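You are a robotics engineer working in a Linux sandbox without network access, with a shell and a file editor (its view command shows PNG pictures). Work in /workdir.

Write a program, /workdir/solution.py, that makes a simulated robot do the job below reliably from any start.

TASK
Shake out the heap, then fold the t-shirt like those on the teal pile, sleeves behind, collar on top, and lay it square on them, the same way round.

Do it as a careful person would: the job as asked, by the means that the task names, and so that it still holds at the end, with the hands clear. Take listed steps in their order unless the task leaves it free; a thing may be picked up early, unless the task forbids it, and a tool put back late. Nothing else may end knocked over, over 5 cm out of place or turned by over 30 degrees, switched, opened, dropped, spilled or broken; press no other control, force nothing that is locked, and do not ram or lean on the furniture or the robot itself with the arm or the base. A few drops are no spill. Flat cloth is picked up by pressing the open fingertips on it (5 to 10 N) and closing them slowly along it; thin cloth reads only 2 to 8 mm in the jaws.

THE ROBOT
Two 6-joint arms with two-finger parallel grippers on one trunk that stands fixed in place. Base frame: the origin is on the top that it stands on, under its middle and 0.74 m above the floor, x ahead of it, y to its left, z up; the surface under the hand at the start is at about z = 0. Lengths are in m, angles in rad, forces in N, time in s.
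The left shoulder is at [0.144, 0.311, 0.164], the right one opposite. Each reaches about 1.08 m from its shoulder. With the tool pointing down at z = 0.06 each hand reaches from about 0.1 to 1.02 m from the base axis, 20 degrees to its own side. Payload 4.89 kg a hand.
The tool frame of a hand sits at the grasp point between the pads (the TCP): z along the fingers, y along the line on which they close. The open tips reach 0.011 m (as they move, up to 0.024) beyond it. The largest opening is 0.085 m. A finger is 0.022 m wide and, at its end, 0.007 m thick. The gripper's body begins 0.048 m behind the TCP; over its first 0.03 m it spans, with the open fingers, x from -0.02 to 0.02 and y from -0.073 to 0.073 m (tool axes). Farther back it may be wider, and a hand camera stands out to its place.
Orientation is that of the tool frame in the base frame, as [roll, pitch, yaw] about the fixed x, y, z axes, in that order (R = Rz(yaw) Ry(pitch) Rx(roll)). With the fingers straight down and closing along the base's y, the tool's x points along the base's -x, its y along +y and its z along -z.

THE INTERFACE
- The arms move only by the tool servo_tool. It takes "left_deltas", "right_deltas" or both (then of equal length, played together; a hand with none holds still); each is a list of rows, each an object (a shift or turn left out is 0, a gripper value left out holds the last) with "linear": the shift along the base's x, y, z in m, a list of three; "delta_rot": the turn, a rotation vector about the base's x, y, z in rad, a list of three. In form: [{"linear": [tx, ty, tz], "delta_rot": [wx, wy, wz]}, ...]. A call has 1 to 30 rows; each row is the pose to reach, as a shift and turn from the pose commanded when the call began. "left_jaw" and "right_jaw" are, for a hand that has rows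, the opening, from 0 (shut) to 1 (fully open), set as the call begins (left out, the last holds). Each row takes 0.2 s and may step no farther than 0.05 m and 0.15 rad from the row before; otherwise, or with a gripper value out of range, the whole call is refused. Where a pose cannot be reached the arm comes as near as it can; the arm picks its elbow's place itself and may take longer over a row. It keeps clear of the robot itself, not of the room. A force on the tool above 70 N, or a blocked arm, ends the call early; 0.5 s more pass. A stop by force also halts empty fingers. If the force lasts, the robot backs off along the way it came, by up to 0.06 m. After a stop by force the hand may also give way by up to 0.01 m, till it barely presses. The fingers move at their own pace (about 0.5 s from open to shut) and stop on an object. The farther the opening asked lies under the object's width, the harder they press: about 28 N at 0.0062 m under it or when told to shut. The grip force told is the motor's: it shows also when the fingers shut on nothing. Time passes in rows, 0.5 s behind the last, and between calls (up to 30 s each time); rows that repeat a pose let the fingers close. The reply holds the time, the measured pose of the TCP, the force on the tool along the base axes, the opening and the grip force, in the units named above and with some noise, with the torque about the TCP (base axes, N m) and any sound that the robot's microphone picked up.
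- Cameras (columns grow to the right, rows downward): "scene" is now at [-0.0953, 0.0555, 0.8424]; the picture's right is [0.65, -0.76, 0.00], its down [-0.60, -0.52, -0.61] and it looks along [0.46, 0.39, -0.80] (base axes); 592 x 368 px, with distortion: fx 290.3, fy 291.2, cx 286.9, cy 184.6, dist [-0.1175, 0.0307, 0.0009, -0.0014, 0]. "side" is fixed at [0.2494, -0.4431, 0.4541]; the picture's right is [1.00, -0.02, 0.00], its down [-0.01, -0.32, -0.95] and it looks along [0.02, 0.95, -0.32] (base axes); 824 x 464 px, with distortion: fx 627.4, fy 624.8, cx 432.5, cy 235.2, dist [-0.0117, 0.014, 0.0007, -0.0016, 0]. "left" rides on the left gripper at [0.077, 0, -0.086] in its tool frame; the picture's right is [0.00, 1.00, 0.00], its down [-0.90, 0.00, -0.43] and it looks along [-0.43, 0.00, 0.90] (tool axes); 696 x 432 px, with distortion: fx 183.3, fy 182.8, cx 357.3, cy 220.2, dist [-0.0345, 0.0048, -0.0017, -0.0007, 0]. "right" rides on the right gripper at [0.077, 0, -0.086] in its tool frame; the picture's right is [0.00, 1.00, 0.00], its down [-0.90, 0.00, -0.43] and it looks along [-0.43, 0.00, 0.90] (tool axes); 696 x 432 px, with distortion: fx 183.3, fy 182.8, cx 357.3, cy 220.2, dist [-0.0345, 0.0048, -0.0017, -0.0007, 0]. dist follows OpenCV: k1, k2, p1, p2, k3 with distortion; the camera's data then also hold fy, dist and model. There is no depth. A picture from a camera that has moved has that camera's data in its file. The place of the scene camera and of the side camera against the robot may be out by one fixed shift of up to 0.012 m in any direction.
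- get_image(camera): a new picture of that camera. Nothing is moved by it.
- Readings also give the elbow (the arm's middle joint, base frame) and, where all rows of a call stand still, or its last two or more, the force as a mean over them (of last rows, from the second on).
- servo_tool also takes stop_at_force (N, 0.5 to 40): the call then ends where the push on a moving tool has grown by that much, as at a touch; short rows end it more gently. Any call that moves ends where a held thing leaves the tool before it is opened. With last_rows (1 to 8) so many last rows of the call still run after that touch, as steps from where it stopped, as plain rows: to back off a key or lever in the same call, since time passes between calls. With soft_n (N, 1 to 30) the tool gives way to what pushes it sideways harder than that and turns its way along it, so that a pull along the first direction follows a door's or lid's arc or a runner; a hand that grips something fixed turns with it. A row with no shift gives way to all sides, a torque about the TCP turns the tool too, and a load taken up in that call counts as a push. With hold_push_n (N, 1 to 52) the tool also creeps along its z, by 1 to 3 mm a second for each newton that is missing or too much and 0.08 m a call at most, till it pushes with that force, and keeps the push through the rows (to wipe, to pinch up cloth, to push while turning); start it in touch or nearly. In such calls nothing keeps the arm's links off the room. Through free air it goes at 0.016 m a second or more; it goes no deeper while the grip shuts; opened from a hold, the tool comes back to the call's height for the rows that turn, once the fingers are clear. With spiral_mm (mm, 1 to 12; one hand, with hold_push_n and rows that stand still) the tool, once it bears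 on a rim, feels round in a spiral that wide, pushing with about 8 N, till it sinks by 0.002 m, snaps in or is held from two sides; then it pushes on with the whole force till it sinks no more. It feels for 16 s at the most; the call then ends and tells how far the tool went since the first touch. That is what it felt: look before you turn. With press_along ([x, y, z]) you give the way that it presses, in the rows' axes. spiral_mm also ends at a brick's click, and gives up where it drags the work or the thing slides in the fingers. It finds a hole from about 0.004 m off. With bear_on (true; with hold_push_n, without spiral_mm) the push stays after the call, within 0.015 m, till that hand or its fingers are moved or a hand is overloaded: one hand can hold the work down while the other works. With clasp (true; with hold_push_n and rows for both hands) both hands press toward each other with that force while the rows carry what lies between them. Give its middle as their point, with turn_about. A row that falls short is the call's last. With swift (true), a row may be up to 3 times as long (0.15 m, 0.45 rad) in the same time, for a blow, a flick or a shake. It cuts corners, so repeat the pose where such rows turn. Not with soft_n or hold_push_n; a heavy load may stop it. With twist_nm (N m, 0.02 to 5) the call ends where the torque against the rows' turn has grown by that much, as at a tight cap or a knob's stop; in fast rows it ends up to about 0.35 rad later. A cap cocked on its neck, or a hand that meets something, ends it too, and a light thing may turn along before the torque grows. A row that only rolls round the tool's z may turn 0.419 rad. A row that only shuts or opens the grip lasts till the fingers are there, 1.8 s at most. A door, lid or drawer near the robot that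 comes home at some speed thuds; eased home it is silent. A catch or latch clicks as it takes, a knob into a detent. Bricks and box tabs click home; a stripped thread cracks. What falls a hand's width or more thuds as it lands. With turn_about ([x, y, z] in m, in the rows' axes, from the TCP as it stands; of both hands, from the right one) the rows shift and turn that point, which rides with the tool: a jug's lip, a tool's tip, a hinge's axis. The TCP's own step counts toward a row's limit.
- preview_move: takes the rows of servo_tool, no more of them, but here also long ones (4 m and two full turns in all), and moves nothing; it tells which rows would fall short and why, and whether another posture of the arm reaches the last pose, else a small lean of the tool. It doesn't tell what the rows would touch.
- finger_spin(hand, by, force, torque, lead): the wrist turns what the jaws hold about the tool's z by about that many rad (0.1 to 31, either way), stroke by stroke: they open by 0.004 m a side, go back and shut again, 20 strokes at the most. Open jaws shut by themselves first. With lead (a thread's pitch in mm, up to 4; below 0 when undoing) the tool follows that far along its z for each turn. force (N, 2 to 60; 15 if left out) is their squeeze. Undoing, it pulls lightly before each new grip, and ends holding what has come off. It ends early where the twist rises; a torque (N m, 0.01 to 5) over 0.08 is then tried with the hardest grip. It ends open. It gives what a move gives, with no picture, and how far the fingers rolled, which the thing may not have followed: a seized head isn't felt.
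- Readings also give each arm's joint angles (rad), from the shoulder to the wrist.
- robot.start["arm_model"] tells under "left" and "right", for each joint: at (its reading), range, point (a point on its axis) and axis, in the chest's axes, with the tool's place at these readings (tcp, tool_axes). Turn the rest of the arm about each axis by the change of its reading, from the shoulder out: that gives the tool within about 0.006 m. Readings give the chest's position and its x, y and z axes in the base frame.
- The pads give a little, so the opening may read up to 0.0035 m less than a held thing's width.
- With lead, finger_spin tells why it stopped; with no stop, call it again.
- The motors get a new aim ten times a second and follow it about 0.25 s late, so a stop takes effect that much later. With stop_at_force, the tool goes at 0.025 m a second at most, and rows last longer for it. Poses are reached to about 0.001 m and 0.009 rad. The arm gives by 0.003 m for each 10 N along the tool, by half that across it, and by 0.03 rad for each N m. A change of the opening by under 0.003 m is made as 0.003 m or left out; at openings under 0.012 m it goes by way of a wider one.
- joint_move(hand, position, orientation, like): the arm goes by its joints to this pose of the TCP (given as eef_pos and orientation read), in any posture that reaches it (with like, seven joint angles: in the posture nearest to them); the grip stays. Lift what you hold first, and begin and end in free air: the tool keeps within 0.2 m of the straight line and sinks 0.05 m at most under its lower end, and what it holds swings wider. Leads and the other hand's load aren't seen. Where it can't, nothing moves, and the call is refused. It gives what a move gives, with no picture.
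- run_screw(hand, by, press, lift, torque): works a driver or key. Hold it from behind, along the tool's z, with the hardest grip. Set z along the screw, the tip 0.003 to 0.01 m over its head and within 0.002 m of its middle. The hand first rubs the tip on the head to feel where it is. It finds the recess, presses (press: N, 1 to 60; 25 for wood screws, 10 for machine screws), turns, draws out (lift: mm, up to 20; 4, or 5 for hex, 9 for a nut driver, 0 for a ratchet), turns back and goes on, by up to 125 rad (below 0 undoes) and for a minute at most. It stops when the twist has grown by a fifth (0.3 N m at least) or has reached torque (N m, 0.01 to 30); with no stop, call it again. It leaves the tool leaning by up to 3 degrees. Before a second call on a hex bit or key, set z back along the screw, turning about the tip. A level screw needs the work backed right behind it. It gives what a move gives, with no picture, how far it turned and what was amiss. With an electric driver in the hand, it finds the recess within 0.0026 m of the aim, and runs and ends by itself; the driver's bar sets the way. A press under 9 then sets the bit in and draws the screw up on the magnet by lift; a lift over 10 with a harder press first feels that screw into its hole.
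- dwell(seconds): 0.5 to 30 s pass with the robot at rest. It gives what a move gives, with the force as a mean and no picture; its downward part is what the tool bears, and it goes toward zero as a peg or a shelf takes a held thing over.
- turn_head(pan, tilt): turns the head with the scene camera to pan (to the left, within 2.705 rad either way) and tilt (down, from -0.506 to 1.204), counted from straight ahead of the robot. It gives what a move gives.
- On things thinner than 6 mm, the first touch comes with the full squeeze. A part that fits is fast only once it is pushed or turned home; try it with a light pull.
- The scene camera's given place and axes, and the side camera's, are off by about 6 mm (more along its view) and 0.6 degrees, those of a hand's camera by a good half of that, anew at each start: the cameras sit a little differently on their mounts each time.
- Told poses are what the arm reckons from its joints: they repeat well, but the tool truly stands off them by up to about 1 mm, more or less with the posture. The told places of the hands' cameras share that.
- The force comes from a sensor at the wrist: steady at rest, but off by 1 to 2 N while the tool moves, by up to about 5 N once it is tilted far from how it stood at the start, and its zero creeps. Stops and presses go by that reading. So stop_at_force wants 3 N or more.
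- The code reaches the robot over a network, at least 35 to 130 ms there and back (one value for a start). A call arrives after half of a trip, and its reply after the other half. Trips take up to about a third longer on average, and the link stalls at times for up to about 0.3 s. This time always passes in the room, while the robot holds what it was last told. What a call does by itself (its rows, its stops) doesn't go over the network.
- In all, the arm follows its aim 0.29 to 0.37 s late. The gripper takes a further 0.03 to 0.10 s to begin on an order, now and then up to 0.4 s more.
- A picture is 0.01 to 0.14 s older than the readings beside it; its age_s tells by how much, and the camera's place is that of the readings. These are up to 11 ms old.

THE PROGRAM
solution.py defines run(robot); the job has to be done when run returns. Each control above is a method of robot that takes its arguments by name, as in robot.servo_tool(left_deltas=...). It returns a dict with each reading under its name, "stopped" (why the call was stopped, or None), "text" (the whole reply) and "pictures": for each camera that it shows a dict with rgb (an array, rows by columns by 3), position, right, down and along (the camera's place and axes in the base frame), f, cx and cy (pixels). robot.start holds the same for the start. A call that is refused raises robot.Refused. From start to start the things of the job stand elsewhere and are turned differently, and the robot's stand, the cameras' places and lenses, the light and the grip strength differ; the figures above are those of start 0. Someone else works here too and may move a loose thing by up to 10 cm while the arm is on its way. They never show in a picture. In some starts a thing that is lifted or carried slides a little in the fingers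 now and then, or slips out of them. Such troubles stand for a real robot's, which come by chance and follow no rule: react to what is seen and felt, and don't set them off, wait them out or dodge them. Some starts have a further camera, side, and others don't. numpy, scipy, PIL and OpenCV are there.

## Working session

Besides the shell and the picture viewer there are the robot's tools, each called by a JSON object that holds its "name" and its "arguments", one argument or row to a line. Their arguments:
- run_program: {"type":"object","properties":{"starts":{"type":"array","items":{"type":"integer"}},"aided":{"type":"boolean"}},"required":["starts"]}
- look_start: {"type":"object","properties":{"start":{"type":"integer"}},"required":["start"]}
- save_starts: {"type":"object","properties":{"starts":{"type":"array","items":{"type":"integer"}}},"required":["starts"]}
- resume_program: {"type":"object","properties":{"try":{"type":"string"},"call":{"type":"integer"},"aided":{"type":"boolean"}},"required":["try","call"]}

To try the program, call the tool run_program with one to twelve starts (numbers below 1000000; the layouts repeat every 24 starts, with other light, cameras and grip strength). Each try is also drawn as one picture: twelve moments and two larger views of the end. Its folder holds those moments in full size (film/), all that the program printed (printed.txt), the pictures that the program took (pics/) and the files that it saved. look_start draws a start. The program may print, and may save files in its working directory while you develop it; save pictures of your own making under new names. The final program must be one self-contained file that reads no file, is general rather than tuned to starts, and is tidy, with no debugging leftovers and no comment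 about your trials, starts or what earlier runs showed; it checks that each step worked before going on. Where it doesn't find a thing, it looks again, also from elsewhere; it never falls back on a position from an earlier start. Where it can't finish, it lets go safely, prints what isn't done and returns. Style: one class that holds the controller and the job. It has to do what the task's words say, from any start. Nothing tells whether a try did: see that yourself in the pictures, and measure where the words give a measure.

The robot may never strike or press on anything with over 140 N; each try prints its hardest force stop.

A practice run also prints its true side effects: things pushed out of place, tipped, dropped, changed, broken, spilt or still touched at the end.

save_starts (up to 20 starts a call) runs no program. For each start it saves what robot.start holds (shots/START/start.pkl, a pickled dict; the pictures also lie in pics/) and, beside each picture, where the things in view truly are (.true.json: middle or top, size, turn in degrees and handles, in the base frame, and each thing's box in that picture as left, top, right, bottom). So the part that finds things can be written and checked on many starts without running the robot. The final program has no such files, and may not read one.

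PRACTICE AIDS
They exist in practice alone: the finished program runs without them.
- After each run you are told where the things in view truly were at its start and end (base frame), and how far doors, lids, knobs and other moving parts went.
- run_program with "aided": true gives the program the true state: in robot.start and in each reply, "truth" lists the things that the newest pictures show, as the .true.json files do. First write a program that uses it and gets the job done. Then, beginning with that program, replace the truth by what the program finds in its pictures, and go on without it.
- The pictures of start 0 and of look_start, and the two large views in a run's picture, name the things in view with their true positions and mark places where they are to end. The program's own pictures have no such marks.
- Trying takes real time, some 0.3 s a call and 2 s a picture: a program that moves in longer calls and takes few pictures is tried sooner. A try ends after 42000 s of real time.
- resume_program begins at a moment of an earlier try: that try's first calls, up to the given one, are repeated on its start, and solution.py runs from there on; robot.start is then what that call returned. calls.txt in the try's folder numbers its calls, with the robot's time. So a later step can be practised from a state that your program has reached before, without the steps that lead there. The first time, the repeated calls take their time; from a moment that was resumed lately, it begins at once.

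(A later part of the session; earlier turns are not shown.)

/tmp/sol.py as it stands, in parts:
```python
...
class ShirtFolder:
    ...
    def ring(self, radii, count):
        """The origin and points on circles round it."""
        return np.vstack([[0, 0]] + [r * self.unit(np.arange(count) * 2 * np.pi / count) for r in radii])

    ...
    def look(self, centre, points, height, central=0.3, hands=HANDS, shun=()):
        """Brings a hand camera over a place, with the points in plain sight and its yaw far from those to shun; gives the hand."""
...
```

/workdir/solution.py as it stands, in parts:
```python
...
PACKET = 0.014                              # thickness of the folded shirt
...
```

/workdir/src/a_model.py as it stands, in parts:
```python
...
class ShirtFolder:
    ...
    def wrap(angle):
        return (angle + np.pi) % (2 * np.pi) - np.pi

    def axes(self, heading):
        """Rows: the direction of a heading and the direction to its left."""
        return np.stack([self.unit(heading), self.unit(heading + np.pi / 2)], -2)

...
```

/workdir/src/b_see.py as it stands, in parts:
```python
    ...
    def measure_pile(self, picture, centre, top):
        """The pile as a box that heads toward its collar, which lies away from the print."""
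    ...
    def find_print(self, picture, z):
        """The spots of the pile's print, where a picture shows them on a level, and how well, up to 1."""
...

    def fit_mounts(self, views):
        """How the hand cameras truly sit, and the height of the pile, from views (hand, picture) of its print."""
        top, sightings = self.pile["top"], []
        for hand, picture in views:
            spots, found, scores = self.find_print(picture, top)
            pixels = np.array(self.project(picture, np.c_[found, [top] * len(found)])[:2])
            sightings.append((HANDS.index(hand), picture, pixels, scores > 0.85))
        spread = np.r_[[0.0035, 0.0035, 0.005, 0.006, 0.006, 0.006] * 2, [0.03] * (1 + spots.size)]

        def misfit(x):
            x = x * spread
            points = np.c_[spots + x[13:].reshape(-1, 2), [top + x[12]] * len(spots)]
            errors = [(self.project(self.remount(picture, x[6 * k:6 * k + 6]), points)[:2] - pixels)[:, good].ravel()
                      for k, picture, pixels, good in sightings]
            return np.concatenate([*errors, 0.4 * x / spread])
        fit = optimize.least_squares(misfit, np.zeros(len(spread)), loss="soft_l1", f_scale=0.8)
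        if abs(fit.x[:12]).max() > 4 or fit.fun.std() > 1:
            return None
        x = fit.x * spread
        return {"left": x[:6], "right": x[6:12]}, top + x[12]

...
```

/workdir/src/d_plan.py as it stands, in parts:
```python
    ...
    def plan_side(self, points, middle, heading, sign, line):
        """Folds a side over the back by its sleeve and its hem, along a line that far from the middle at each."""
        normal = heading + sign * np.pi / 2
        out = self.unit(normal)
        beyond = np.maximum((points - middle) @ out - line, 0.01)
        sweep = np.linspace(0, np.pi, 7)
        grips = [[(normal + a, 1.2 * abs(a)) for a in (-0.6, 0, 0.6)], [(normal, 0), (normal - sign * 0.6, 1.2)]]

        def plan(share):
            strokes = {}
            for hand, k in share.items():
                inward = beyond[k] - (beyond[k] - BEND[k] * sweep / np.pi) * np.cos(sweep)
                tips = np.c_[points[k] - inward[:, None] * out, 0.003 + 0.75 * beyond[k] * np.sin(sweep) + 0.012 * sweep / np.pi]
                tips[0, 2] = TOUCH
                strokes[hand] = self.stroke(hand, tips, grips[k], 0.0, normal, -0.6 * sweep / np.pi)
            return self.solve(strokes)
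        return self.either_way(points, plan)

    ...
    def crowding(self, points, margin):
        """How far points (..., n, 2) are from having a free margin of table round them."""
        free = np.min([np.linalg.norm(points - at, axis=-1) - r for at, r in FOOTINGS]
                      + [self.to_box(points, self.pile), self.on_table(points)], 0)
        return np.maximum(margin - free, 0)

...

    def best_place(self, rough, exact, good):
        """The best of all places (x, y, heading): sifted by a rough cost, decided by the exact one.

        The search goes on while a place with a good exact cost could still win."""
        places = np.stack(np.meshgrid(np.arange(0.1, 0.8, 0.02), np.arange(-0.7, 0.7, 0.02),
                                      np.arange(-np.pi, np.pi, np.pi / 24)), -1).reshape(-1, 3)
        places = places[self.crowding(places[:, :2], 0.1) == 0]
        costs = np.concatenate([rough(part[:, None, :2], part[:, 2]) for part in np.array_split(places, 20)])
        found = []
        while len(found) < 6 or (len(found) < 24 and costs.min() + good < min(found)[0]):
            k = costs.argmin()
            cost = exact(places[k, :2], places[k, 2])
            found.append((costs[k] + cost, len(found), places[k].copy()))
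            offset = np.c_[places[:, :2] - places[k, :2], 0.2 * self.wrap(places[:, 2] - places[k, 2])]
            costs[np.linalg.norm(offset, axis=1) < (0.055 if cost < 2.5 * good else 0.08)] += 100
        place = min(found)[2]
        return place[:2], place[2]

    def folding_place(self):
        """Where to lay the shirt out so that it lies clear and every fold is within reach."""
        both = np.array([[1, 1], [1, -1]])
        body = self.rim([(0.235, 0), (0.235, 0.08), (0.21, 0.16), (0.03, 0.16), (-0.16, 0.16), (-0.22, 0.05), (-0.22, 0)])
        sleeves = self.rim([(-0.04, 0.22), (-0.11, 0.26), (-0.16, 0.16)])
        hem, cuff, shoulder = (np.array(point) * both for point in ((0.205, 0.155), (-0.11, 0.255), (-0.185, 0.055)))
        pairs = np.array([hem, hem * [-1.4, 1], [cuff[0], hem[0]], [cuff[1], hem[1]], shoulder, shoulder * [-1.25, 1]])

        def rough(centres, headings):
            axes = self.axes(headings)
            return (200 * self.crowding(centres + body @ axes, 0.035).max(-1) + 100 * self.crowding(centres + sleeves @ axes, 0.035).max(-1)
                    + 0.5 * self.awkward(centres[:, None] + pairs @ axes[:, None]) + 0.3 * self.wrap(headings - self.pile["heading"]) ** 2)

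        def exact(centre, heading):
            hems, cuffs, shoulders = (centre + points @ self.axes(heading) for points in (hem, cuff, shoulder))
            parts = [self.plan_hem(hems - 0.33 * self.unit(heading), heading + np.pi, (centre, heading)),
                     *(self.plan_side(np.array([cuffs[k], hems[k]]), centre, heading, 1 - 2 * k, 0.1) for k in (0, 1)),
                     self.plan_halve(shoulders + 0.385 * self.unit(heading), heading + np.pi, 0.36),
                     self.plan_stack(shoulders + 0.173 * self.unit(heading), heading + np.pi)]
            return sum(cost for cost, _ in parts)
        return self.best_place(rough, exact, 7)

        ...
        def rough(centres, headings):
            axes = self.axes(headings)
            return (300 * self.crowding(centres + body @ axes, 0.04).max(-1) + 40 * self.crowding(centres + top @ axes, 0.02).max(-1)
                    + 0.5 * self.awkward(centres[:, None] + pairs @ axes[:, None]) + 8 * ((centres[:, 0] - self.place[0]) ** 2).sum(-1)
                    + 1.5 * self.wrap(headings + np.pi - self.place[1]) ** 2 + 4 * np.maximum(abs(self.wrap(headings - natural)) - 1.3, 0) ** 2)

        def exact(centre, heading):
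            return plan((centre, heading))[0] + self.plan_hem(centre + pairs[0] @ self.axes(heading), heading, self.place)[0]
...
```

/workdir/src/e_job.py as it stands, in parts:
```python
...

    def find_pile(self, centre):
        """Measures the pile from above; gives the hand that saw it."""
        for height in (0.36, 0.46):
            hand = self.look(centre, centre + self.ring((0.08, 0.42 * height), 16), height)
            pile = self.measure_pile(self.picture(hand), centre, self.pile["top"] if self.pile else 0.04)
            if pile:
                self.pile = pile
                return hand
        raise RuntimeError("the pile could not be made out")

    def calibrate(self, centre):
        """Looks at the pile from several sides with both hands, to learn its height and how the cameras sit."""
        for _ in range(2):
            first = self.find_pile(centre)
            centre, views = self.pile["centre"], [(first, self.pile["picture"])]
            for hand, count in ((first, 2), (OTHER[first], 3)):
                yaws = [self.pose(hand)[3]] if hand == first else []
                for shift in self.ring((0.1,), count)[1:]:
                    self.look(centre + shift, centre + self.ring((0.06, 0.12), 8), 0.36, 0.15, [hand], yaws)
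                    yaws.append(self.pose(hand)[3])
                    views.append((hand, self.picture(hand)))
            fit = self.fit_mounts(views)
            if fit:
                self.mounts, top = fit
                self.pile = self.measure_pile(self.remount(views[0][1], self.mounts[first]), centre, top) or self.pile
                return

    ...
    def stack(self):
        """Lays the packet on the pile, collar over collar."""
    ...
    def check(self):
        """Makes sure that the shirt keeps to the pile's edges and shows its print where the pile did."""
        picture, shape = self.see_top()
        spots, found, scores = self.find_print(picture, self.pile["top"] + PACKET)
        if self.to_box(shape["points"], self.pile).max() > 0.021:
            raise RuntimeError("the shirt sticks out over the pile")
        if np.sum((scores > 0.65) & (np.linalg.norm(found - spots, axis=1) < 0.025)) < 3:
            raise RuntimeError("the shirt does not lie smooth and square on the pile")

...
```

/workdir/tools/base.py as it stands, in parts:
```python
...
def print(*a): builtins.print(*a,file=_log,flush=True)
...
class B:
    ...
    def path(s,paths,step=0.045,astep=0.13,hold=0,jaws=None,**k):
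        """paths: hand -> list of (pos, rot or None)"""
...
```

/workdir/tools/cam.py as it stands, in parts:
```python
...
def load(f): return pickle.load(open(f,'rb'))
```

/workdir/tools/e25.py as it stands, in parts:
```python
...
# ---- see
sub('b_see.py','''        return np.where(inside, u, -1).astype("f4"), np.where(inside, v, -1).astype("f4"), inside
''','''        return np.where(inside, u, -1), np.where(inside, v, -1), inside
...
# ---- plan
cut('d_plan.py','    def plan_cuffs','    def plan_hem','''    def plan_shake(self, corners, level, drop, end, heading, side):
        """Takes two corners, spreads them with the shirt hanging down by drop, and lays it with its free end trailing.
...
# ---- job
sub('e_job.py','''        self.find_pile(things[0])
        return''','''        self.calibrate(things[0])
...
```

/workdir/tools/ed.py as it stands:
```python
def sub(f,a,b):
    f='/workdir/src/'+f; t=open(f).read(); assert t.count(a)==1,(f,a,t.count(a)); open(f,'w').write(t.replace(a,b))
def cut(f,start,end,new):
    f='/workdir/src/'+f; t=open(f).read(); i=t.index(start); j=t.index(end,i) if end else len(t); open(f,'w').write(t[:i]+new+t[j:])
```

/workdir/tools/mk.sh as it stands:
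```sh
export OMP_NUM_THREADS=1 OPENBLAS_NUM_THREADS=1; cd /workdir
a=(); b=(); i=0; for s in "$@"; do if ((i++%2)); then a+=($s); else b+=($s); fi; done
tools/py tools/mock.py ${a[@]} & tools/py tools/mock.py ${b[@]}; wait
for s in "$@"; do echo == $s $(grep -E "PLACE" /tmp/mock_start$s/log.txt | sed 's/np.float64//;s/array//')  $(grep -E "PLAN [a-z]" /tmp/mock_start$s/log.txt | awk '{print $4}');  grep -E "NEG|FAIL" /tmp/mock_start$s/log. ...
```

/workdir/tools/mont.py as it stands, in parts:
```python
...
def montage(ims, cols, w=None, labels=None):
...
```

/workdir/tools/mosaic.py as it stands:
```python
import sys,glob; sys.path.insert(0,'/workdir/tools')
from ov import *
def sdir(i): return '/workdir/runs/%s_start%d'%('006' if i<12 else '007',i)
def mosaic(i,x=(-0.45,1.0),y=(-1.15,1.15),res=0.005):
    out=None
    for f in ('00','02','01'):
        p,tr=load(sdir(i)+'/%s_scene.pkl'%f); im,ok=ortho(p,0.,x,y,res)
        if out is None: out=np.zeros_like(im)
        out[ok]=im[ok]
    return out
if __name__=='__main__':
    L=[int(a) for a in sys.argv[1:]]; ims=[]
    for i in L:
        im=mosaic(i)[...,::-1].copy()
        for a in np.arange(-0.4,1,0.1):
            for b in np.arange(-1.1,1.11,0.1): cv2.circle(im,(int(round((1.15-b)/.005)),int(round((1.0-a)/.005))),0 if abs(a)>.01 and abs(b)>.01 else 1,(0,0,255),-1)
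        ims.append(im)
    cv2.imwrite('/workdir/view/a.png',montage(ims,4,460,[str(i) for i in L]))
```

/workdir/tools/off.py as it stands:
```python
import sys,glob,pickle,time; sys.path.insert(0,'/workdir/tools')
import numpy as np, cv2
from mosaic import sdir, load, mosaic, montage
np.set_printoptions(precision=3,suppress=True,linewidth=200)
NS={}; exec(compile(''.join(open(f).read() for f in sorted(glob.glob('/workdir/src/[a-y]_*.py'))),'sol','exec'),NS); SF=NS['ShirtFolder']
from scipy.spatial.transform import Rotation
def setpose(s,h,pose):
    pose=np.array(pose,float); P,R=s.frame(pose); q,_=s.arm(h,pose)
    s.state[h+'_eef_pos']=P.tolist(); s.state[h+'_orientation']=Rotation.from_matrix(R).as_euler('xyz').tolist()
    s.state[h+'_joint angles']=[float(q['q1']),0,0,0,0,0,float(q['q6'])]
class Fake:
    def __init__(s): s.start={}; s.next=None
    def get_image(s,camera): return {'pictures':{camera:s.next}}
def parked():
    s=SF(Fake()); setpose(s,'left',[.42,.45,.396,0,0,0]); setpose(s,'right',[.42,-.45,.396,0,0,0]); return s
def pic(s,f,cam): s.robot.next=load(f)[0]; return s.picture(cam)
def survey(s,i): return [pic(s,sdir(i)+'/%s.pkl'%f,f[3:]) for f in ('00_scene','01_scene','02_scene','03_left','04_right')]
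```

```bash
cd /workdir && grep -vE "^    " /tmp/mock_start23/log.txt | cut -c1-200 | head -60; cat > tools/places.py <<'E'
"""places.py layouts: candidates of the folding place with their costs by part"""
from off import *
L=pickle.load(open('/workdir/tools/layouts.pkl','rb')); ims=[];lab=[]
for i in map(int,sys.argv[1:]):
    s=parked(); s.table=L[i]['table']; s.pile=L[i]['pile']; rec=[]; parts=[]
    for n in ('plan_hem','plan_side','plan_halve','plan_stack'):
        def w(*a,f=getattr(s,n)):
            r=f(*a); parts.append(round(float(r[0]),1)); return r
        setattr(s,n,w)
    bp=s.best_place
    def b(rough,exact,good):
        def e(c,h):
            parts.clear(); r=exact(c,h); ro=rough(c[None,None],np.array([h]))[0]; rec.append((round(float(r+ro),1),round(float(ro),1),c.round(2).tolist(),round(float(h),2),list(parts))); return r
        return bp(rough,e,good)
    s.best_place=b; t=time.time(); c,h=s.folding_place(); print(i,'pile',s.pile['centre'],'%.2f'%s.pile['heading'],'cpu %.0f'%(time.time()-t),len(rec))
    for r in sorted(rec)[:8]: print('  ',r)
    im=np.full((450,700,3),255,'u1'); px=lambda P:np.round(np.c_[350-400*P[:,1],360-400*P[:,0]]).astype('i4')
    for n,o,wl in s.table: cv2.polylines(im,[px(n*o+np.outer([-2,2],[-n[1],n[0]]))],0,(0,0,0),3 if wl else 1)
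    for at,r in NS['FOOTINGS']: cv2.circle(im,tuple(map(int,px(np.array([at]))[0])),int(400*r),(90,90,90),-1)
    P=s.pile; cv2.polylines(im,[px(P['centre']+P['size']/2*np.array([(1,1),(1.3,0),(1,-1),(-1,-1),(-1,1)])@s.axes(P['heading']))],1,(130,130,0),2)
    pat=NS['PATTERN']-[0.22,0]; pat=np.vstack([pat,pat[::-1]*[1,-1]]); cv2.polylines(im,[px(c+pat@s.axes(h))],1,(0,0,255),2); cv2.polylines(im,[px(L[i]['cuffs'])],0,(255,0,0),2)
    ims.append(im); lab.append(str(i))
cv2.imwrite('/workdir/view/a.png',montage(ims,2,700,lab))
E
OMP_NUM_THREADS=1 tools/py tools/places.py 5 23 15 9
```

```text
VARIANT (0.045, -0.004)
TRUE {'left': array([  1.936,   0.762,  -0.29 , -13.914,   2.589, -12.758]), 'right': array([ 3.185,  2.121,  4.15 ,  4.966,  1.791, -3.21 ])} [0.354 0.107] -2.910502009872779
STEP survey 0.0 ()
BOX survey [0.361 0.108] -2.903 [0.235 0.194]
MOUNTS ({'left': array([  1.348,  -1.277,  -1.367,  -6.936,  -0.086, -11.691]), 'right': array([ 2.385,  2.848,  4.196,  2.971, -1.159, -2.161])}, np.float64(0.03785736721235027)) [array([0.98 , 0.999
BOX survey [0.355 0.107] -2.911 [0.237 0.196]
PLACE [ 0.34 -0.26] -1.31 cpu 25
DONE survey 19.8 [array([0.355, 0.107]), np.float64(-2.910939835549589), array([0.237, 0.196]), np.float64(0.03785736721235027)]
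STEP take_off 19.8 ()
DONE take_off 19.8 
STEP fold_side 19.8 (1,)
STEP spread_out 19.8 ()
HEM [0.338 0.571] print 0.0000 cut 0.00 area 0.030 length 0.189
STEP shake_out 21.6 
STAGE [ 0.26 -0.26] 1.05 cpu 8
PLAN shake_out cost 3.6 apart 0.005
PLAN   left slack 0.006 [ 0.251 -0.218  0.005 -3.015  0.24   0.091] [ 0.016 -0.292  0.04  -2.162 -0.191  0.175] spin 49 leans 0.26 0.26
PLAN   right slack 0.019 [ 0.289 -0.415  0.005  0.269  0.257  0.009] [ 0.354 -0.487  0.04   1.123 -0.243 -0.323] spin 49 leans 0.26 0.40
PINCH shake_out [0.004, 0.004]
DONE shake_out 51.4 
HEM [1.058 0.995] print 0.0040 cut 0.10 area 0.116 length 0.332
STEP turn_over 56.6 
PLAN turn_over cost 1.9 apart 0.013
PLAN   left slack 0.021 [ 0.209 -0.066 -0.002 -3.665  0.03   0.052] [ 0.253 -0.48   0.012 -2.88   0.281  0.355] spin 45 leans 0.06 0.45
PLAN   right slack 0.052 [ 0.45  -0.205 -0.002 -0.523  0.03   0.052] [ 0.525 -0.407  0.012  0.262  0.184  0.058] spin 45 leans 0.06 0.19
PINCH turn_over [0.004, 0.004]
DONE turn_over 75.2 
HEM [-1.302  1.005] print 0.0001 cut 0.00 area 0.151 length 0.444
FLAT (array([ 0.337, -0.249]), np.float64(-1.3086303435106654), np.float64(0.4406027590322775))
AMISS (np.float64(0.0), np.float64(0.25980654785583224))
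FLAT (array([ 0.337, -0.249]), np.float64(-1.3086303435106654), np.float64(0.4406027590322775))
DONE spread_out 78.2 
PLAN fold_side cost 0.4 apart 0.024
PLAN   left slack 0.061 [ 0.54  -0.09  -0.002 -1.309  0.058  0.016] [ 0.299 -0.155  0.015 -1.309 -0.38   0.001] spin 0 leans 0.06 0.38
PLAN   right slack 0.034 [ 0.524 -0.408 -0.002 -1.309  0.058  0.016] [ 0.478 -0.421  0.015 -1.309 -0.322 -0.14 ] spin 0 leans 0.06 0.35
PINCH fold_side [0.004, 0.004]
DONE fold_side 91.4 
STEP fold_side 91.4 (-1,)
SIZE fold_side [0.444 0.342]
PLAN fold_side cost 1.9 apart 0.025
PLAN   left slack 0.027 [ 0.083 -0.213 -0.001 -1.309 -0.09   0.105] [ 0.287 -0.158  0.015 -1.309  0.522  0.14 ] spin 0 leans 0.14 0.54
PLAN   right slack 0.011 [ 0.256 -0.481  0.005 -1.309  0.104 -0.619] [ 0.279 -0.475  0.015 -1.309  0.522  0.14 ] spin 0 leans 0.63 0.54
PINCH fold_side [0.004, 0.004]
DONE fold_side 106.0 
STEP halve 106.0 ()
BOX halve [ 0.338 -0.251] -1.306 [0.439 0.161]
SIZE halve [0.439 0.163]
PLAN halve cost 17.7 apart -0.003
PLAN   left slack -0.012 [ 0.338 -0.457 -0.001  0.264 -0.126 -0.013] [ 0.251 -0.135  0.03   0.264 -0.535  0.425] spin 0 leans 0.13 0.68
PLAN   right slack 0.041 [ 0.442 -0.429  0.005  0.264  0.619  0.105] [ 0.354 -0.107  0.03   0.264  0.305  0.425] spin 0 leans 0.63 0.52
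NEG left [ 0.093  0.036  0.09   0.112  0.106  0.111  0.114  0.124  0.122  0.12   0.093  0.049 -0.012] [ 0.338 -0.457  0.086  0.264 -0.247 -0.046]
PINCH halve [0.004, 0.004]
DONE halve 122.6 
STEP stack 122.6 ()
FAIL stack 125.0 the pile could not be made out
STEP let_go 125.0 ()
DONE let_go 126.6 
STEP stack 126.6 ()
FAIL stack 129.0 the pile could not be made out
STEP let_go 129.0 ()
5 pile [0.315 0.014] -2.57 cpu 23 24
   (41.4, 3.6, [0.48, -0.3], -1.57, [1.7, 0.4, 0.6, 31.1, 4.0])
   (45.0, 1.5, [0.5, -0.28], -2.88, [1.7, 35.1, 0.9, 2.9, 3.0])
   (49.1, 4.6, [0.54, -0.32], -1.96, [1.6, 25.4, 6.5, 7.8, 3.2])
   (64.9, 6.1, [0.5, -0.32], 1.18, [34.3, 7.1, 1.1, 3.9, 12.4])
   (69.2, 4.0, [0.5, -0.34], 3.01, [9.7, 42.0, 0.9, 9.0, 3.6])
   (72.0, 4.9, [0.46, -0.36], -1.83, [2.0, 1.8, 1.9, 57.0, 4.3])
   (73.8, 4.4, [0.4, -0.34], -1.57, [3.1, 0.5, 2.4, 58.8, 4.6])
   (76.2, 4.7, [0.52, -0.3], 0.79, [1.9, 1.2, 22.9, 3.2, 42.3])
23 pile [0.354 0.107] -2.91 cpu 24 24
   (29.4, 3.8, [0.28, -0.22], 2.62, [10.0, 3.5, 1.0, 5.4, 5.7])
   (30.4, 6.4, [0.32, -0.24], -1.05, [3.3, 1.4, 2.2, 3.7, 13.5])
   (33.6, 12.5, [0.4, -0.26], -1.57, [1.5, 0.3, 2.0, 12.8, 4.5])
   (44.4, 4.6, [0.32, -0.26], -1.44, [3.1, 1.0, 3.4, 27.1, 5.1])
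   (59.6, 7.1, [0.34, -0.2], 2.88, [11.7, 16.6, 6.7, 13.9, 3.5])
   (63.5, 10.5, [0.24, -0.24], -1.05, [11.3, 6.4, 2.3, 5.8, 27.2])
   (66.2, 10.8, [0.34, -0.28], 2.62, [10.9, 7.7, 1.7, 30.5, 4.5])
   (89.2, 10.7, [0.32, -0.28], 2.09, [51.2, 3.4, 12.4, 5.2, 6.3])
15 pile [0.293 0.04 ] -1.98 cpu 23 24
   (30.2, 1.3, [0.52, -0.26], -2.88, [1.6, 22.6, 0.6, 1.7, 2.4])
   (43.4, 3.4, [0.5, -0.3], -1.57, [1.6, 0.4, 0.5, 34.5, 3.0])
   (46.3, 2.8, [0.5, -0.24], -2.49, [2.5, 29.5, 6.6, 2.7, 2.3])
   (48.9, 4.6, [0.48, -0.26], 1.18, [17.6, 11.1, 1.0, 3.8, 10.8])
   (56.6, 2.9, [0.46, -0.26], 0.79, [2.4, 1.4, 2.3, 4.0, 43.7])
   (63.1, 3.2, [0.5, -0.32], -3.14, [2.1, 51.2, 0.7, 3.2, 2.7])
   (64.3, 4.0, [0.54, -0.28], 0.79, [1.3, 1.1, 21.1, 2.6, 34.3])
   (72.7, 3.9, [0.42, -0.34], -1.7, [2.2, 0.7, 3.1, 59.4, 3.4])
9 pile [0.372 0.13 ] -3.14 cpu 25 24
   (22.4, 2.1, [0.28, -0.2], 2.62, [7.7, 3.1, 0.8, 3.9, 4.9])
   (35.5, 3.7, [0.3, -0.22], -1.05, [4.4, 7.3, 1.7, 3.5, 14.8])
   (40.4, 6.1, [0.32, -0.24], -1.44, [3.0, 0.9, 6.4, 17.8, 6.2])
   (46.3, 7.4, [0.3, -0.26], 2.23, [19.8, 3.3, 5.3, 4.6, 5.8])
   (65.0, 8.6, [0.34, -0.22], 2.88, [5.3, 31.7, 1.6, 14.4, 3.3])
   (71.0, 8.5, [0.28, -0.16], -0.0, [40.6, 2.1, 3.3, 4.9, 11.6])
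   (77.7, 12.0, [0.22, -0.2], -1.05, [16.7, 15.8, 4.1, 6.0, 23.1])
   (84.0, 8.2, [0.26, -0.22], -0.65, [8.7, 29.4, 4.8, 4.1, 28.8])
```

View /workdir/view/a.png

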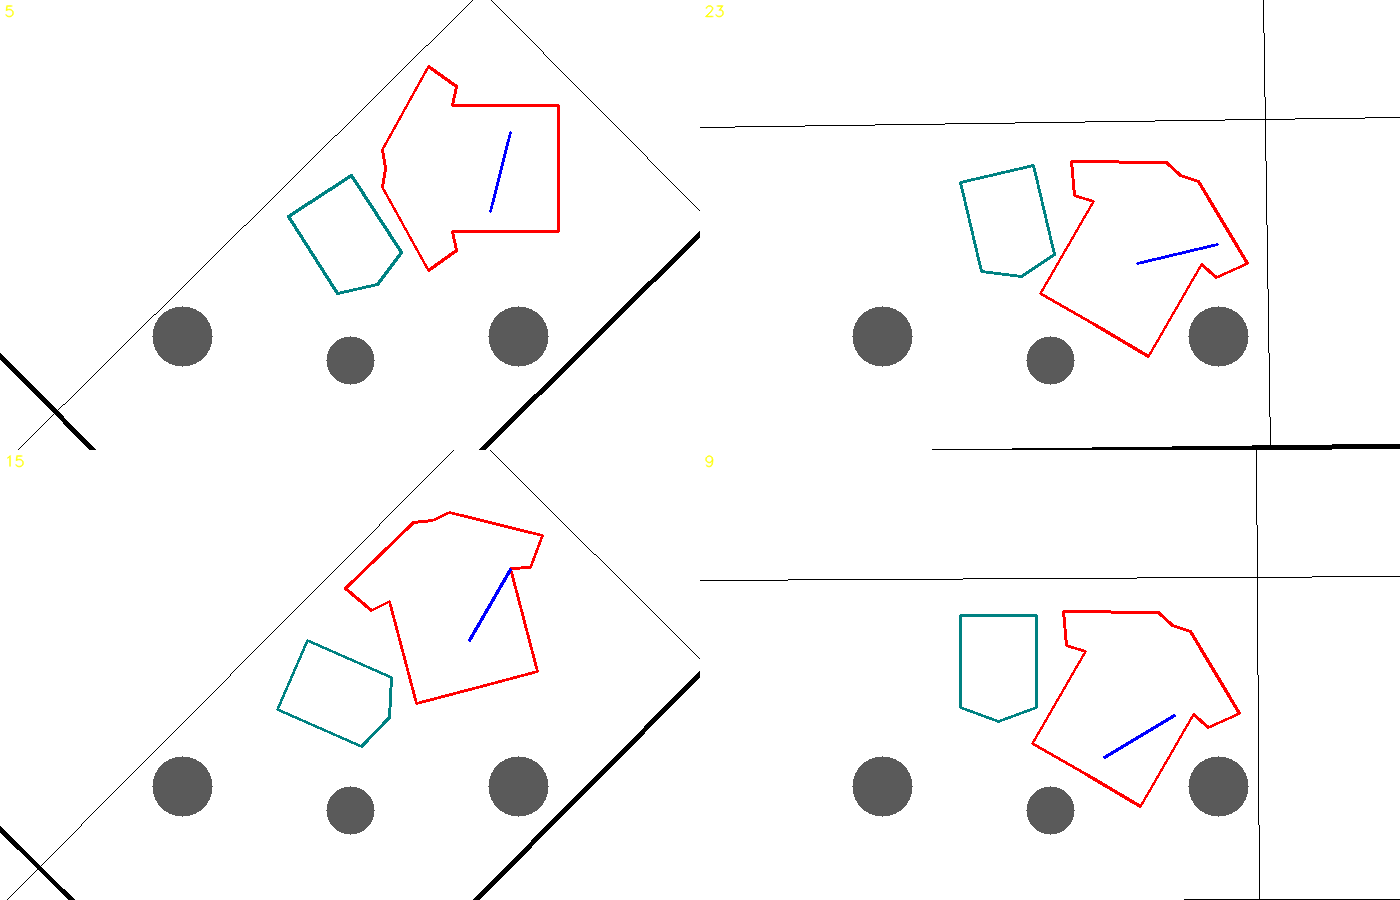

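```bash
cd /workdir && python3 - <<'E'
import sys; sys.path.insert(0,'tools')
from ed import *
cut('d_plan.py','    def best_place(','    def folding_place','''    def best_place(self, rough, exact, good):
        """The best of all places (x, y, heading): sifted by a rough cost, decided by the exact one.

        The search goes on while a place with a good exact cost could still win; a poor winner is nudged about."""
        places = np.stack(np.meshgrid(np.arange(0.1, 0.8, 0.02), np.arange(-0.7, 0.7, 0.02),
                                      np.arange(-np.pi, np.pi, np.pi / 24)), -1).reshape(-1, 3)
        places = places[self.crowding(places[:, :2], 0.1) == 0]
        costs = np.concatenate([rough(part[:, None, :2], part[:, 2]) for part in np.array_split(places, 20)])

        def rate(place):
            cost = exact(place[:2], place[2])
            return cost + rough(place[None, None, :2], place[2:])[0], cost, tuple(place)
        found = []
        while len(found) < 6 or (len(found) < 24 and costs.min() + good < min(found)[0]):
            place = places[costs.argmin()]
            found.append(rate(place))
            offset = np.c_[places[:, :2] - place[:2], 0.2 * self.wrap(places[:, 2] - place[2])]
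            costs[np.linalg.norm(offset, axis=1) < (0.055 if found[-1][1] < 2.5 * good else 0.08)] += 100
        for best in sorted(found)[:2]:
            for nudge in np.vstack([k * np.diag([0.02, 0.02, 0.09]) for k in (1, -1, 0.5, -0.5)]):
                while min(found)[1] > 1.5 * good and (trial := rate(best[2] + nudge)) < best:
                    found.append(best := trial)
        *centre, heading = min(found)[2]
        return np.array(centre), heading

''')
cut('e_job.py','    def find_pile(','    def calibrate','''    def find_pile(self, centre):
        """Measures the pile from above, unless its print shows that it has not moved; gives the hand that saw it."""
        for height in (0.36, 0.46, 0.54):
            hand = self.look(centre, centre + self.ring((0.08, 0.42 * height), 16), height)
            picture, top = self.picture(hand), self.pile["top"] if self.pile else 0.04
            pile = self.pile if self.pile and self.shows_print(picture, top, 0.005) else self.measure_pile(picture, centre, top)
            if pile:
                self.pile = pile
                return hand
        raise RuntimeError("the pile could not be made out")

''')
sub('b_see.py','''    def fit_mounts(''','''    def shows_print(self, picture, z, within):
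        """Whether a picture shows most of the pile's print on a level, that near to where it was."""
        spots, found, scores = self.find_print(picture, z)
        return np.sum((scores > 0.65) & (np.linalg.norm(found - spots, axis=1) < within)) >= 3

    def fit_mounts(''')
sub('e_job.py','''        spots, found, scores = self.find_print(picture, self.pile["top"] + PACKET)
''','')
sub('e_job.py','''np.sum((scores > 0.65) & (np.linalg.norm(found - spots, axis=1) < 0.025)) < 3''','''not self.shows_print(picture, self.pile["top"] + PACKET, 0.025)''')
import pickle, numpy as np
L=pickle.load(open('tools/layouts.pkl','rb'))
for l in (L.values() if isinstance(L,dict) else L): l['pile']['size']=np.array([0.22,0.178])
pickle.dump(L,open('tools/layouts.pkl','wb'))
E
python3 -V; bash tools/mk.sh 5 23 15 9 21 7
```

```text
Python 3.13.15
23 t 148.3 cpu 65 released 6 {('shake_out', 'free'): -0.002}
5 t 145.5 cpu 69 released 6 {}
9 t 149.1 cpu 60 released 6 {('fold_side', 'work'): -0.018}
15 t 141.5 cpu 61 released 6 {}
7 t 151.3 cpu 69 released 6 {}
21 t 146.3 cpu 70 released 6 {}
== 5 PLACE [ 0.53 -0.3 ] -1.74 cpu 57 1.1 1.5 1.5 0.7 4.4 3.6
== 23 PLACE [ 0.28 -0.22] 2.62 cpu 54 1.1 3.5 4.4 0.6 5.7 4.4
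== 15 PLACE [ 0.54 -0.26] -2.88 cpu 50 0.6 1.6 3.4 0.3 1.9 2.4
== 9 PLACE [ 0.32 -0.2 ] 2.75 cpu 50 1.1 2.8 6.7 0.3 4.5 3.0
NEG apart [ 0.009  0.01   0.011  0.012  0.015  0.019  0.024  0.03   0.028  0.028  0.028  0.026  0.025  0.016  0.001 -0.01  -0.016 -0.018 -0.015 -0.008  0.     0.014  0.019  0.024  0.03   0.033  0.036 
== 21 PLACE [ 0.31 -0.16] 2.75 cpu 61 1.5 1.8 5.9 0.3 3.7 3.5
== 7 PLACE [0.32 0.04] 0.08 cpu 54 1.2 3.2 0.9 0.5 1.8 4.6
```

```bash
cd /workdir && grep -B12 -A3 "NEG" /tmp/mock_start9/log.txt | grep -v "servo_tool 1 " | cut -c1-200; grep -h -A2 "PLAN fold_sides" runs/025_start9/log.txt runs/025_start22/log.txt runs/024_start13/log.txt| cut -c1-200
```

```text
FLAT (array([ 0.331, -0.205]), np.float64(2.7467292214511527), np.float64(0.4401445705090253))
DONE spread_out 74.0 
PLAN fold_side cost 6.7 apart 0.003
PLAN   left slack 0.002 [ 0.09  -0.256  0.003 -0.395 -0.485  0.137] [ 0.114 -0.199  0.015 -0.395  0.208  0.498] spin 0 leans 0.50 0.54
PLAN   right slack 0.015 [ 0.334 -0.464  0.005 -0.995  0.07  -0.402] [ 0.436 -0.22   0.015 -0.995  0.18   0.521] spin 0 leans 0.41 0.55
    servo_tool 12 t 77.0 real 0 L [ 0.09  -0.256  0.09  -0.395 -0.6    0.185] [2.3, -1.9, 0.0] 0.0595 R [ 0.334 -0.464  0.09  -0.995  0.07  -0.402] [-2.3, 1.9, 0.0] 0.0595 
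    servo_tool 3 t 78.2 real 0 L [ 0.09  -0.256  0.004 -0.395 -0.485  0.137] [2.3, -1.9, 0.0] 0.0595 R [ 0.334 -0.464  0.005 -0.995  0.07  -0.402] [-2.3, 1.9, 0.0] 0.0595 
PINCH fold_side [0.004, 0.004]
NEG apart [ 0.009  0.01   0.011  0.012  0.015  0.019  0.024  0.03   0.028  0.028  0.028  0.026  0.025  0.016  0.001 -0.01  -0.016 -0.018 -0.015 -0.008  0.     0.014  0.019  0.024  0.03   0.033  0.036 
  0.039]
    servo_tool 29 t 89.6 real 0 L [ 0.114 -0.199  0.015 -0.395  0.208  0.498] [3.0, -0.2, 0.0] 0.004 R [ 0.436 -0.22   0.015 -0.995  0.18   0.521] [-3.0, 0.2, 0.0] 0.004 
    servo_tool 5 t 91.2 real 0 L [ 0.122 -0.18   0.134 -0.395  0.208  0.498] [3.0, -0.2, 0.0] 0.025500000000000002 R [ 0.442 -0.2    0.134 -0.995  0.18   0.521] [-3.0, 0.2, 0.0] 0.025500000000000002 
PLAN fold_sides cost 6.8 apart 0.001
PLAN   left slack 0.003 [ 0.056 -0.244  0.005 -0.445 -0.59   0.215] [ 0.087 -0.179  0.015 -0.445  0.233  0.487] spin 0 leans 0.63 0.54
PLAN   right slack 0.004 [ 0.275 -0.442  0.002 -0.445  0.313 -0.216] [ 0.35  -0.216  0.015 -0.445  0.233  0.487] spin 0 leans 0.38 0.54
--
PLAN fold_sides cost 1.0 apart 0.022
PLAN   left slack 0.026 [ 0.459 -0.048 -0.002 -0.445  0.026  0.054] [ 0.32  -0.269  0.015 -0.445 -0.233 -0.487] spin 0 leans 0.06 0.54
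PLAN   right slack 0.009 [ 0.141 -0.013 -0.002  2.696  0.026  0.054] [ 0.105 -0.087  0.015  2.696 -0.53  -0.19 ] spin 0 leans 0.06 0.56
--
PLAN fold_sides cost 2.7 apart 0.010
PLAN   left slack 0.001 [ 0.086 -0.157 -0.001 -0.64  -0.088  0.091] [ 0.128 -0.1    0.015 -0.64   0.322  0.433] spin 0 leans 0.13 0.54
PLAN   right slack 0.020 [ 0.251 -0.372  0.005 -0.64   0.466 -0.421] [ 0.378 -0.201  0.015 -0.64   0.322  0.433] spin 0 leans 0.63 0.54
--
PLAN fold_sides cost 0.9 apart 0.019
PLAN   left slack 0.029 [ 0.498 -0.032 -0.002 -0.64   0.036  0.048] [ 0.35  -0.232  0.015 -0.64   0.098 -0.433] spin 0 leans 0.06 0.44
PLAN   right slack 0.009 [ 0.203  0.071 -0.002  2.502  0.036  0.048] [ 0.157  0.008  0.015  2.502 -0.322 -0.433] spin 0 leans 0.06 0.54
--
PLAN fold_sides cost 2.0 apart 0.006
PLAN   left slack 0.009 [ 0.067 -0.14  -0.002 -0.498  0.01   0.018] [ 0.091 -0.096  0.015 -0.498  0.4    0.333] spin 0 leans 0.02 0.52
PLAN   right slack 0.032 [ 0.29  -0.366  0.002 -0.498  0.301 -0.232] [ 0.4   -0.165  0.015 -0.498  0.258  0.474] spin 0 leans 0.38 0.54
--
PLAN fold_sides cost 0.4 apart 0.064
PLAN   left slack 0.014 [ 0.173  0.074 -0.002 -3.64   0.029  0.053] [ 0.159  0.05   0.015 -3.64  -0.258 -0.474] spin 0 leans 0.06 0.54
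PLAN   right slack 0.027 [ 0.482  0.021 -0.002 -0.498  0.029  0.053] [ 0.375 -0.175  0.015 -0.498 -0.058 -0.474] spin 0 leans 0.06 0.48
```

```bash
cd /workdir && sed -i 's/sweep = np.linspace(0, np.pi, 7)/sweep = np.linspace(0, np.pi, 9)/' src/d_plan.py && bash tools/mk.sh 9 20 && cat src/*.py > solution.py && cp -r src old/src026
```

```text
20 t 145.5 cpu 16 released 6 {}
9 t 145.5 cpu 64 released 6 {}
== 9 PLACE [ 0.3 -0.2] 2.70 cpu 54 1.1 3.0 5.4 0.4 4.5 3.3
== 20 PLACE [0.4 0.04] -1.18 cpu 5 1.9 0.4 0.1 0.3 1.9 2.9
```

{"name": "run_program", "arguments": {
  "starts": [1008,1011,1012,1013,1015,1016,1017,1025,1027,1028,1029,1031]
}}

```text
start 1008: the program ran to its end; ended at 233 s after 130 calls; force stops 0; side effects: none; picture: runs/026_start1008/film.png
truly, at the start (base frame, m): snowflake t-shirt middle [0.263, 0.258, 0.032], its own corners (two of the hem, then the upper outer ends) [[0.184, 0.251, 0.001], [0.256, 0.262, 0.001], [0.316, 0.162, 0.001], [0.205, 0.333, 0.001]], the middle of its top edge [0.347, 0.239, 0.005], 21% lying open; mailer leaflet middle [0.569, 0.83, 0.113], turned -90.0 degrees
truly, at the end (base frame, m): snowflake t-shirt middle [0.018, -0.204, 0.055], its own corners (two of the hem, then the upper outer ends) [[0.148, -0.169, 0.051], [0.129, -0.298, 0.055], [0.019, -0.194, 0.052], [0.014, -0.239, 0.052]], the middle of its top edge [0.124, -0.188, 0.055], 28% lying open; folded teal t-shirt middle [0.036, -0.206, 0.031], turned -94.0 degrees; folded teal t-shirt middle [0.043, -0.209, 0.01], turned -95.0 degrees
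practice limit at shake_out

start 1011: the program ran to its end; ended at 227 s after 110 calls; force stops 0; side effects: none; picture: runs/026_start1011/film.png
truly, at the start (base frame, m): snowflake t-shirt middle [0.278, -0.302, 0.032], its own corners (two of the hem, then the upper outer ends) [[0.353, -0.33, 0.001], [0.283, -0.308, 0.001], [0.273, -0.192, 0.001], [0.297, -0.395, 0.001]], the middle of its top edge [0.211, -0.247, 0.005], 20% lying open; folded teal t-shirt middle [0.386, 0.198, 0.031], turned 81.0 degrees; folded teal t-shirt middle [0.379, 0.205, 0.01], turned 80.0 degrees
truly, at the end (base frame, m): snowflake t-shirt middle [0.398, 0.197, 0.058], its own corners (two of the hem, then the upper outer ends) [[0.289, 0.154, 0.044], [0.304, 0.291, 0.043], [0.352, 0.177, 0.049], [0.373, 0.225, 0.056]], the middle of its top edge [0.297, 0.203, 0.05], 24% lying open; folded teal t-shirt middle [0.386, 0.198, 0.031], turned 81.0 degrees; folded teal t-shirt middle [0.379, 0.205, 0.01], turned 80.0 degrees

start 1012: the program ran to its end; ended at 233 s after 128 calls; force stops 0; side effects: none; picture: runs/026_start1012/film.png
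truly, at the start (base frame, m): snowflake t-shirt middle [0.305, 0.615, 0.032], its own corners (two of the hem, then the upper outer ends) [[0.234, 0.579, 0.001], [0.297, 0.615, 0.001], [0.39, 0.544, 0.001], [0.224, 0.663, 0.001]], the middle of its top edge [0.391, 0.628, 0.005], 21% lying open
truly, at the end (base frame, m): snowflake t-shirt middle [0.055, 0.218, 0.055], its own corners (two of the hem, then the upper outer ends) [[0.174, 0.283, 0.047], [0.175, 0.167, 0.054], [0.062, 0.226, 0.046], [0.036, 0.212, 0.055]], the middle of its top edge [0.16, 0.229, 0.053], 26% lying open; folded teal t-shirt middle [0.077, 0.202, 0.031], turned -96.0 degrees; folded teal t-shirt middle [0.084, 0.198, 0.01], turned -98.0 degrees
practice limit at shake_out

start 1013: the program ran to its end; ended at 182 s after 84 calls; force stops 0; side effects: none; picture: runs/026_start1013/film.png
truly, at the start (base frame, m): snowflake t-shirt middle [0.477, -0.385, 0.032], its own corners (two of the hem, then the upper outer ends) [[0.529, -0.324, 0.002], [0.484, -0.382, 0.001], [0.372, -0.351, 0.001], [0.571, -0.399, 0.001]], the middle of its top edge [0.402, -0.429, 0.005], 21% lying open; folded teal t-shirt middle [0.327, 0.027, 0.031], turned 124.0 degrees; folded teal t-shirt middle [0.319, 0.026, 0.01], turned 123.0 degrees
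truly, at the end (base frame, m): snowflake t-shirt middle [0.483, -0.33, 0.009], its own corners (two of the hem, then the upper outer ends) [[0.554, -0.539, 0.018], [0.49, -0.53, 0.009], [0.457, -0.203, 0.014], [0.475, -0.269, 0.022]], the middle of its top edge [0.449, -0.131, 0.002], 53% lying open; folded teal t-shirt middle [0.327, 0.027, 0.031], turned 124.0 degrees; folded teal t-shirt middle [0.319, 0.026, 0.01], turned 123.0 degrees
practice limit at shake_out

start 1015: the program ran to its end; ended at 243 s after 128 calls; force stops 0; side effects: none; picture: runs/026_start1015/film.png
truly, at the start (base frame, m): snowflake t-shirt middle [0.233, 0.229, 0.032], its own corners (two of the hem, then the upper outer ends) [[0.155, 0.245, 0.001], [0.228, 0.234, 0.001], [0.256, 0.121, 0.001], [0.199, 0.318, 0.001]], the middle of its top edge [0.309, 0.186, 0.005], 21% lying open
truly, at the end (base frame, m): snowflake t-shirt middle [-0.024, -0.197, 0.056], its own corners (two of the hem, then the upper outer ends) [[0.064, -0.138, 0.059], [0.098, -0.241, 0.051], [-0.028, -0.175, 0.055], [0.03, -0.212, 0.059]], the middle of its top edge [0.076, -0.147, 0.058], 27% lying open; folded teal t-shirt middle [-0.006, -0.198, 0.031], turned -77.0 degrees; folded teal t-shirt middle [0.002, -0.189, 0.01], turned -78.0 degrees
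practice limit at shake_out

start 1016: the program ran to its end; ended at 228 s after 114 calls; force stops 0; side effects: none; picture: runs/026_start1016/film.png
truly, at the start (base frame, m): snowflake t-shirt middle [0.211, 0.247, 0.032], its own corners (two of the hem, then the upper outer ends) [[0.139, 0.214, 0.001], [0.204, 0.248, 0.001], [0.293, 0.173, 0.001], [0.132, 0.298, 0.001]], the middle of its top edge [0.298, 0.256, 0.005], 21% lying open
truly, at the end (base frame, m): snowflake t-shirt middle [0.058, -0.199, 0.057], its own corners (two of the hem, then the upper outer ends) [[0.184, -0.152, 0.052], [0.143, -0.247, 0.068], [0.077, -0.213, 0.06], [0.081, -0.239, 0.072]], the middle of its top edge [0.164, -0.184, 0.055], 26% lying open; folded teal t-shirt middle [0.077, -0.198, 0.031], turned -94.0 degrees; folded teal t-shirt middle [0.084, -0.2, 0.01], turned -95.0 degrees

start 1017: the program ran to its end; ended at 233 s after 114 calls; force stops 0; side effects: none; picture: runs/026_start1017/film.png
truly, at the start (base frame, m): snowflake t-shirt middle [0.183, -0.235, 0.031], its own corners (two of the hem, then the upper outer ends) [[0.261, -0.229, 0.001], [0.189, -0.238, 0.001], [0.132, -0.136, 0.001], [0.238, -0.311, 0.001]], the middle of its top edge [0.098, -0.212, 0.005], 20% lying open; folded teal t-shirt middle [0.38, 0.118, 0.031], turned 91.0 degrees; folded teal t-shirt middle [0.372, 0.116, 0.01], turned 90.0 degrees
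truly, at the end (base frame, m): snowflake t-shirt middle [0.397, 0.115, 0.057], its own corners (two of the hem, then the upper outer ends) [[0.294, 0.067, 0.053], [0.288, 0.148, 0.051], [0.369, 0.062, 0.053], [0.386, 0.143, 0.062]], the middle of its top edge [0.287, 0.099, 0.052], 25% lying open; folded teal t-shirt middle [0.38, 0.118, 0.031], turned 91.0 degrees; folded teal t-shirt middle [0.372, 0.116, 0.01], turned 90.0 degrees

start 1025: the program ran to its end; ended at 39 s after 26 calls; force stops 0; side effects: none; picture: runs/026_start1025/film.png
truly, at the start (base frame, m): snowflake t-shirt middle [0.28, 0.212, 0.032], its own corners (two of the hem, then the upper outer ends) [[0.203, 0.23, 0.001], [0.275, 0.217, 0.001], [0.3, 0.104, 0.001], [0.249, 0.301, 0.001]], the middle of its top edge [0.355, 0.166, 0.005], 21% lying open; mailer leaflet middle [0.619, 0.88, 0.113], turned -90.0 degrees
truly, at the end (base frame, m): snowflake t-shirt middle [0.28, 0.212, 0.032], its own corners (two of the hem, then the upper outer ends) [[0.203, 0.23, 0.001], [0.275, 0.217, 0.001], [0.3, 0.104, 0.001], [0.249, 0.301, 0.001]], the middle of its top edge [0.355, 0.166, 0.005], 21% lying open
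The shirt is not neatly folded on the pile: the left hand fell short of its goal

start 1027: the program ran to its end; ended at 230 s after 115 calls; force stops 0; side effects: none; picture: runs/026_start1027/film.png
truly, at the start (base frame, m): snowflake t-shirt middle [0.285, 0.266, 0.032], its own corners (two of the hem, then the upper outer ends) [[0.205, 0.267, 0.001], [0.278, 0.27, 0.001], [0.327, 0.164, 0.001], [0.235, 0.347, 0.001]], the middle of its top edge [0.367, 0.237, 0.005], 21% lying open; mailer leaflet middle [0.569, 0.83, 0.113], turned -90.0 degrees
truly, at the end (base frame, m): snowflake t-shirt middle [0.001, -0.185, 0.056], its own corners (two of the hem, then the upper outer ends) [[0.107, -0.145, 0.063], [0.12, -0.217, 0.056], [-0.008, -0.178, 0.052], [0.016, -0.232, 0.061]], the middle of its top edge [0.106, -0.17, 0.064], 24% lying open; folded teal t-shirt middle [0.015, -0.191, 0.031], turned -92.0 degrees; folded teal t-shirt middle [0.022, -0.192, 0.01], turned -94.0 degrees

start 1028: the program ran to its end; ended at 206 s after 126 calls; force stops 0; side effects: none; picture: runs/026_start1028/film.png
truly, at the start (base frame, m): snowflake t-shirt middle [0.339, 0.298, 0.032], its own corners (two of the hem, then the upper outer ends) [[0.26, 0.29, 0.001], [0.333, 0.301, 0.001], [0.393, 0.201, 0.001], [0.281, 0.372, 0.001]], the middle of its top edge [0.424, 0.278, 0.005], 21% lying open; mailer leaflet middle [0.618, 0.88, 0.113], turned -90.0 degrees
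truly, at the end (base frame, m): snowflake t-shirt middle [0.109, -0.191, 0.056], its own corners (two of the hem, then the upper outer ends) [[0.219, -0.199, 0.049], [0.16, -0.331, 0.025], [0.133, -0.163, 0.058], [0.113, -0.24, 0.06]], the middle of its top edge [0.212, -0.231, 0.047], 28% lying open; folded teal t-shirt middle [0.125, -0.197, 0.031], turned -115.0 degrees; folded teal t-shirt middle [0.13, -0.194, 0.01], turned -116.0 degrees
practice limit at shake_out

start 1029: the program ran to its end; ended at 304 s after 146 calls; force stops 0; side effects: none; picture: runs/026_start1029/film.png
truly, at the start (base frame, m): snowflake t-shirt middle [0.163, -0.175, 0.032], its own corners (two of the hem, then the upper outer ends) [[0.239, -0.198, 0.001], [0.168, -0.18, 0.001], [0.152, -0.065, 0.001], [0.187, -0.266, 0.001]], the middle of its top edge [0.092, -0.124, 0.005], 21% lying open; folded teal t-shirt middle [0.353, 0.182, 0.031], turned 84.0 degrees; folded teal t-shirt middle [0.346, 0.186, 0.01], turned 83.0 degrees
truly, at the end (base frame, m): snowflake t-shirt middle [0.369, 0.181, 0.054], its own corners (two of the hem, then the upper outer ends) [[0.262, 0.086, 0.019], [0.258, 0.251, 0.047], [0.348, 0.172, 0.051], [0.357, 0.223, 0.059]], the middle of its top edge [0.264, 0.188, 0.047], 27% lying open; folded teal t-shirt middle [0.353, 0.182, 0.031], turned 84.0 degrees; folded teal t-shirt middle [0.346, 0.186, 0.01], turned 83.0 degrees
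practice limit at shake_out

start 1031: the program ran to its end; ended at 242 s after 123 calls; force stops 0; side effects: none; picture: runs/026_start1031/film.png
truly, at the start (base frame, m): snowflake t-shirt middle [0.26, -0.327, 0.032], its own corners (two of the hem, then the upper outer ends) [[0.337, -0.347, 0.001], [0.266, -0.332, 0.001], [0.243, -0.218, 0.001], [0.29, -0.417, 0.001]], the middle of its top edge [0.187, -0.28, 0.005], 21% lying open; folded teal t-shirt middle [0.354, 0.112, 0.031], turned 102.0 degrees; folded teal t-shirt middle [0.346, 0.103, 0.01], turned 101.0 degrees
truly, at the end (base frame, m): snowflake t-shirt middle [0.37, 0.12, 0.056], its own corners (two of the hem, then the upper outer ends) [[0.264, 0.042, 0.057], [0.262, 0.16, 0.048], [0.334, 0.1, 0.058], [0.361, 0.148, 0.055]], the middle of its top edge [0.267, 0.083, 0.06], 26% lying open; folded teal t-shirt middle [0.354, 0.112, 0.031], turned 102.0 degrees; folded teal t-shirt middle [0.346, 0.103, 0.01], turned 101.0 degrees
practice limit at shake_out
```

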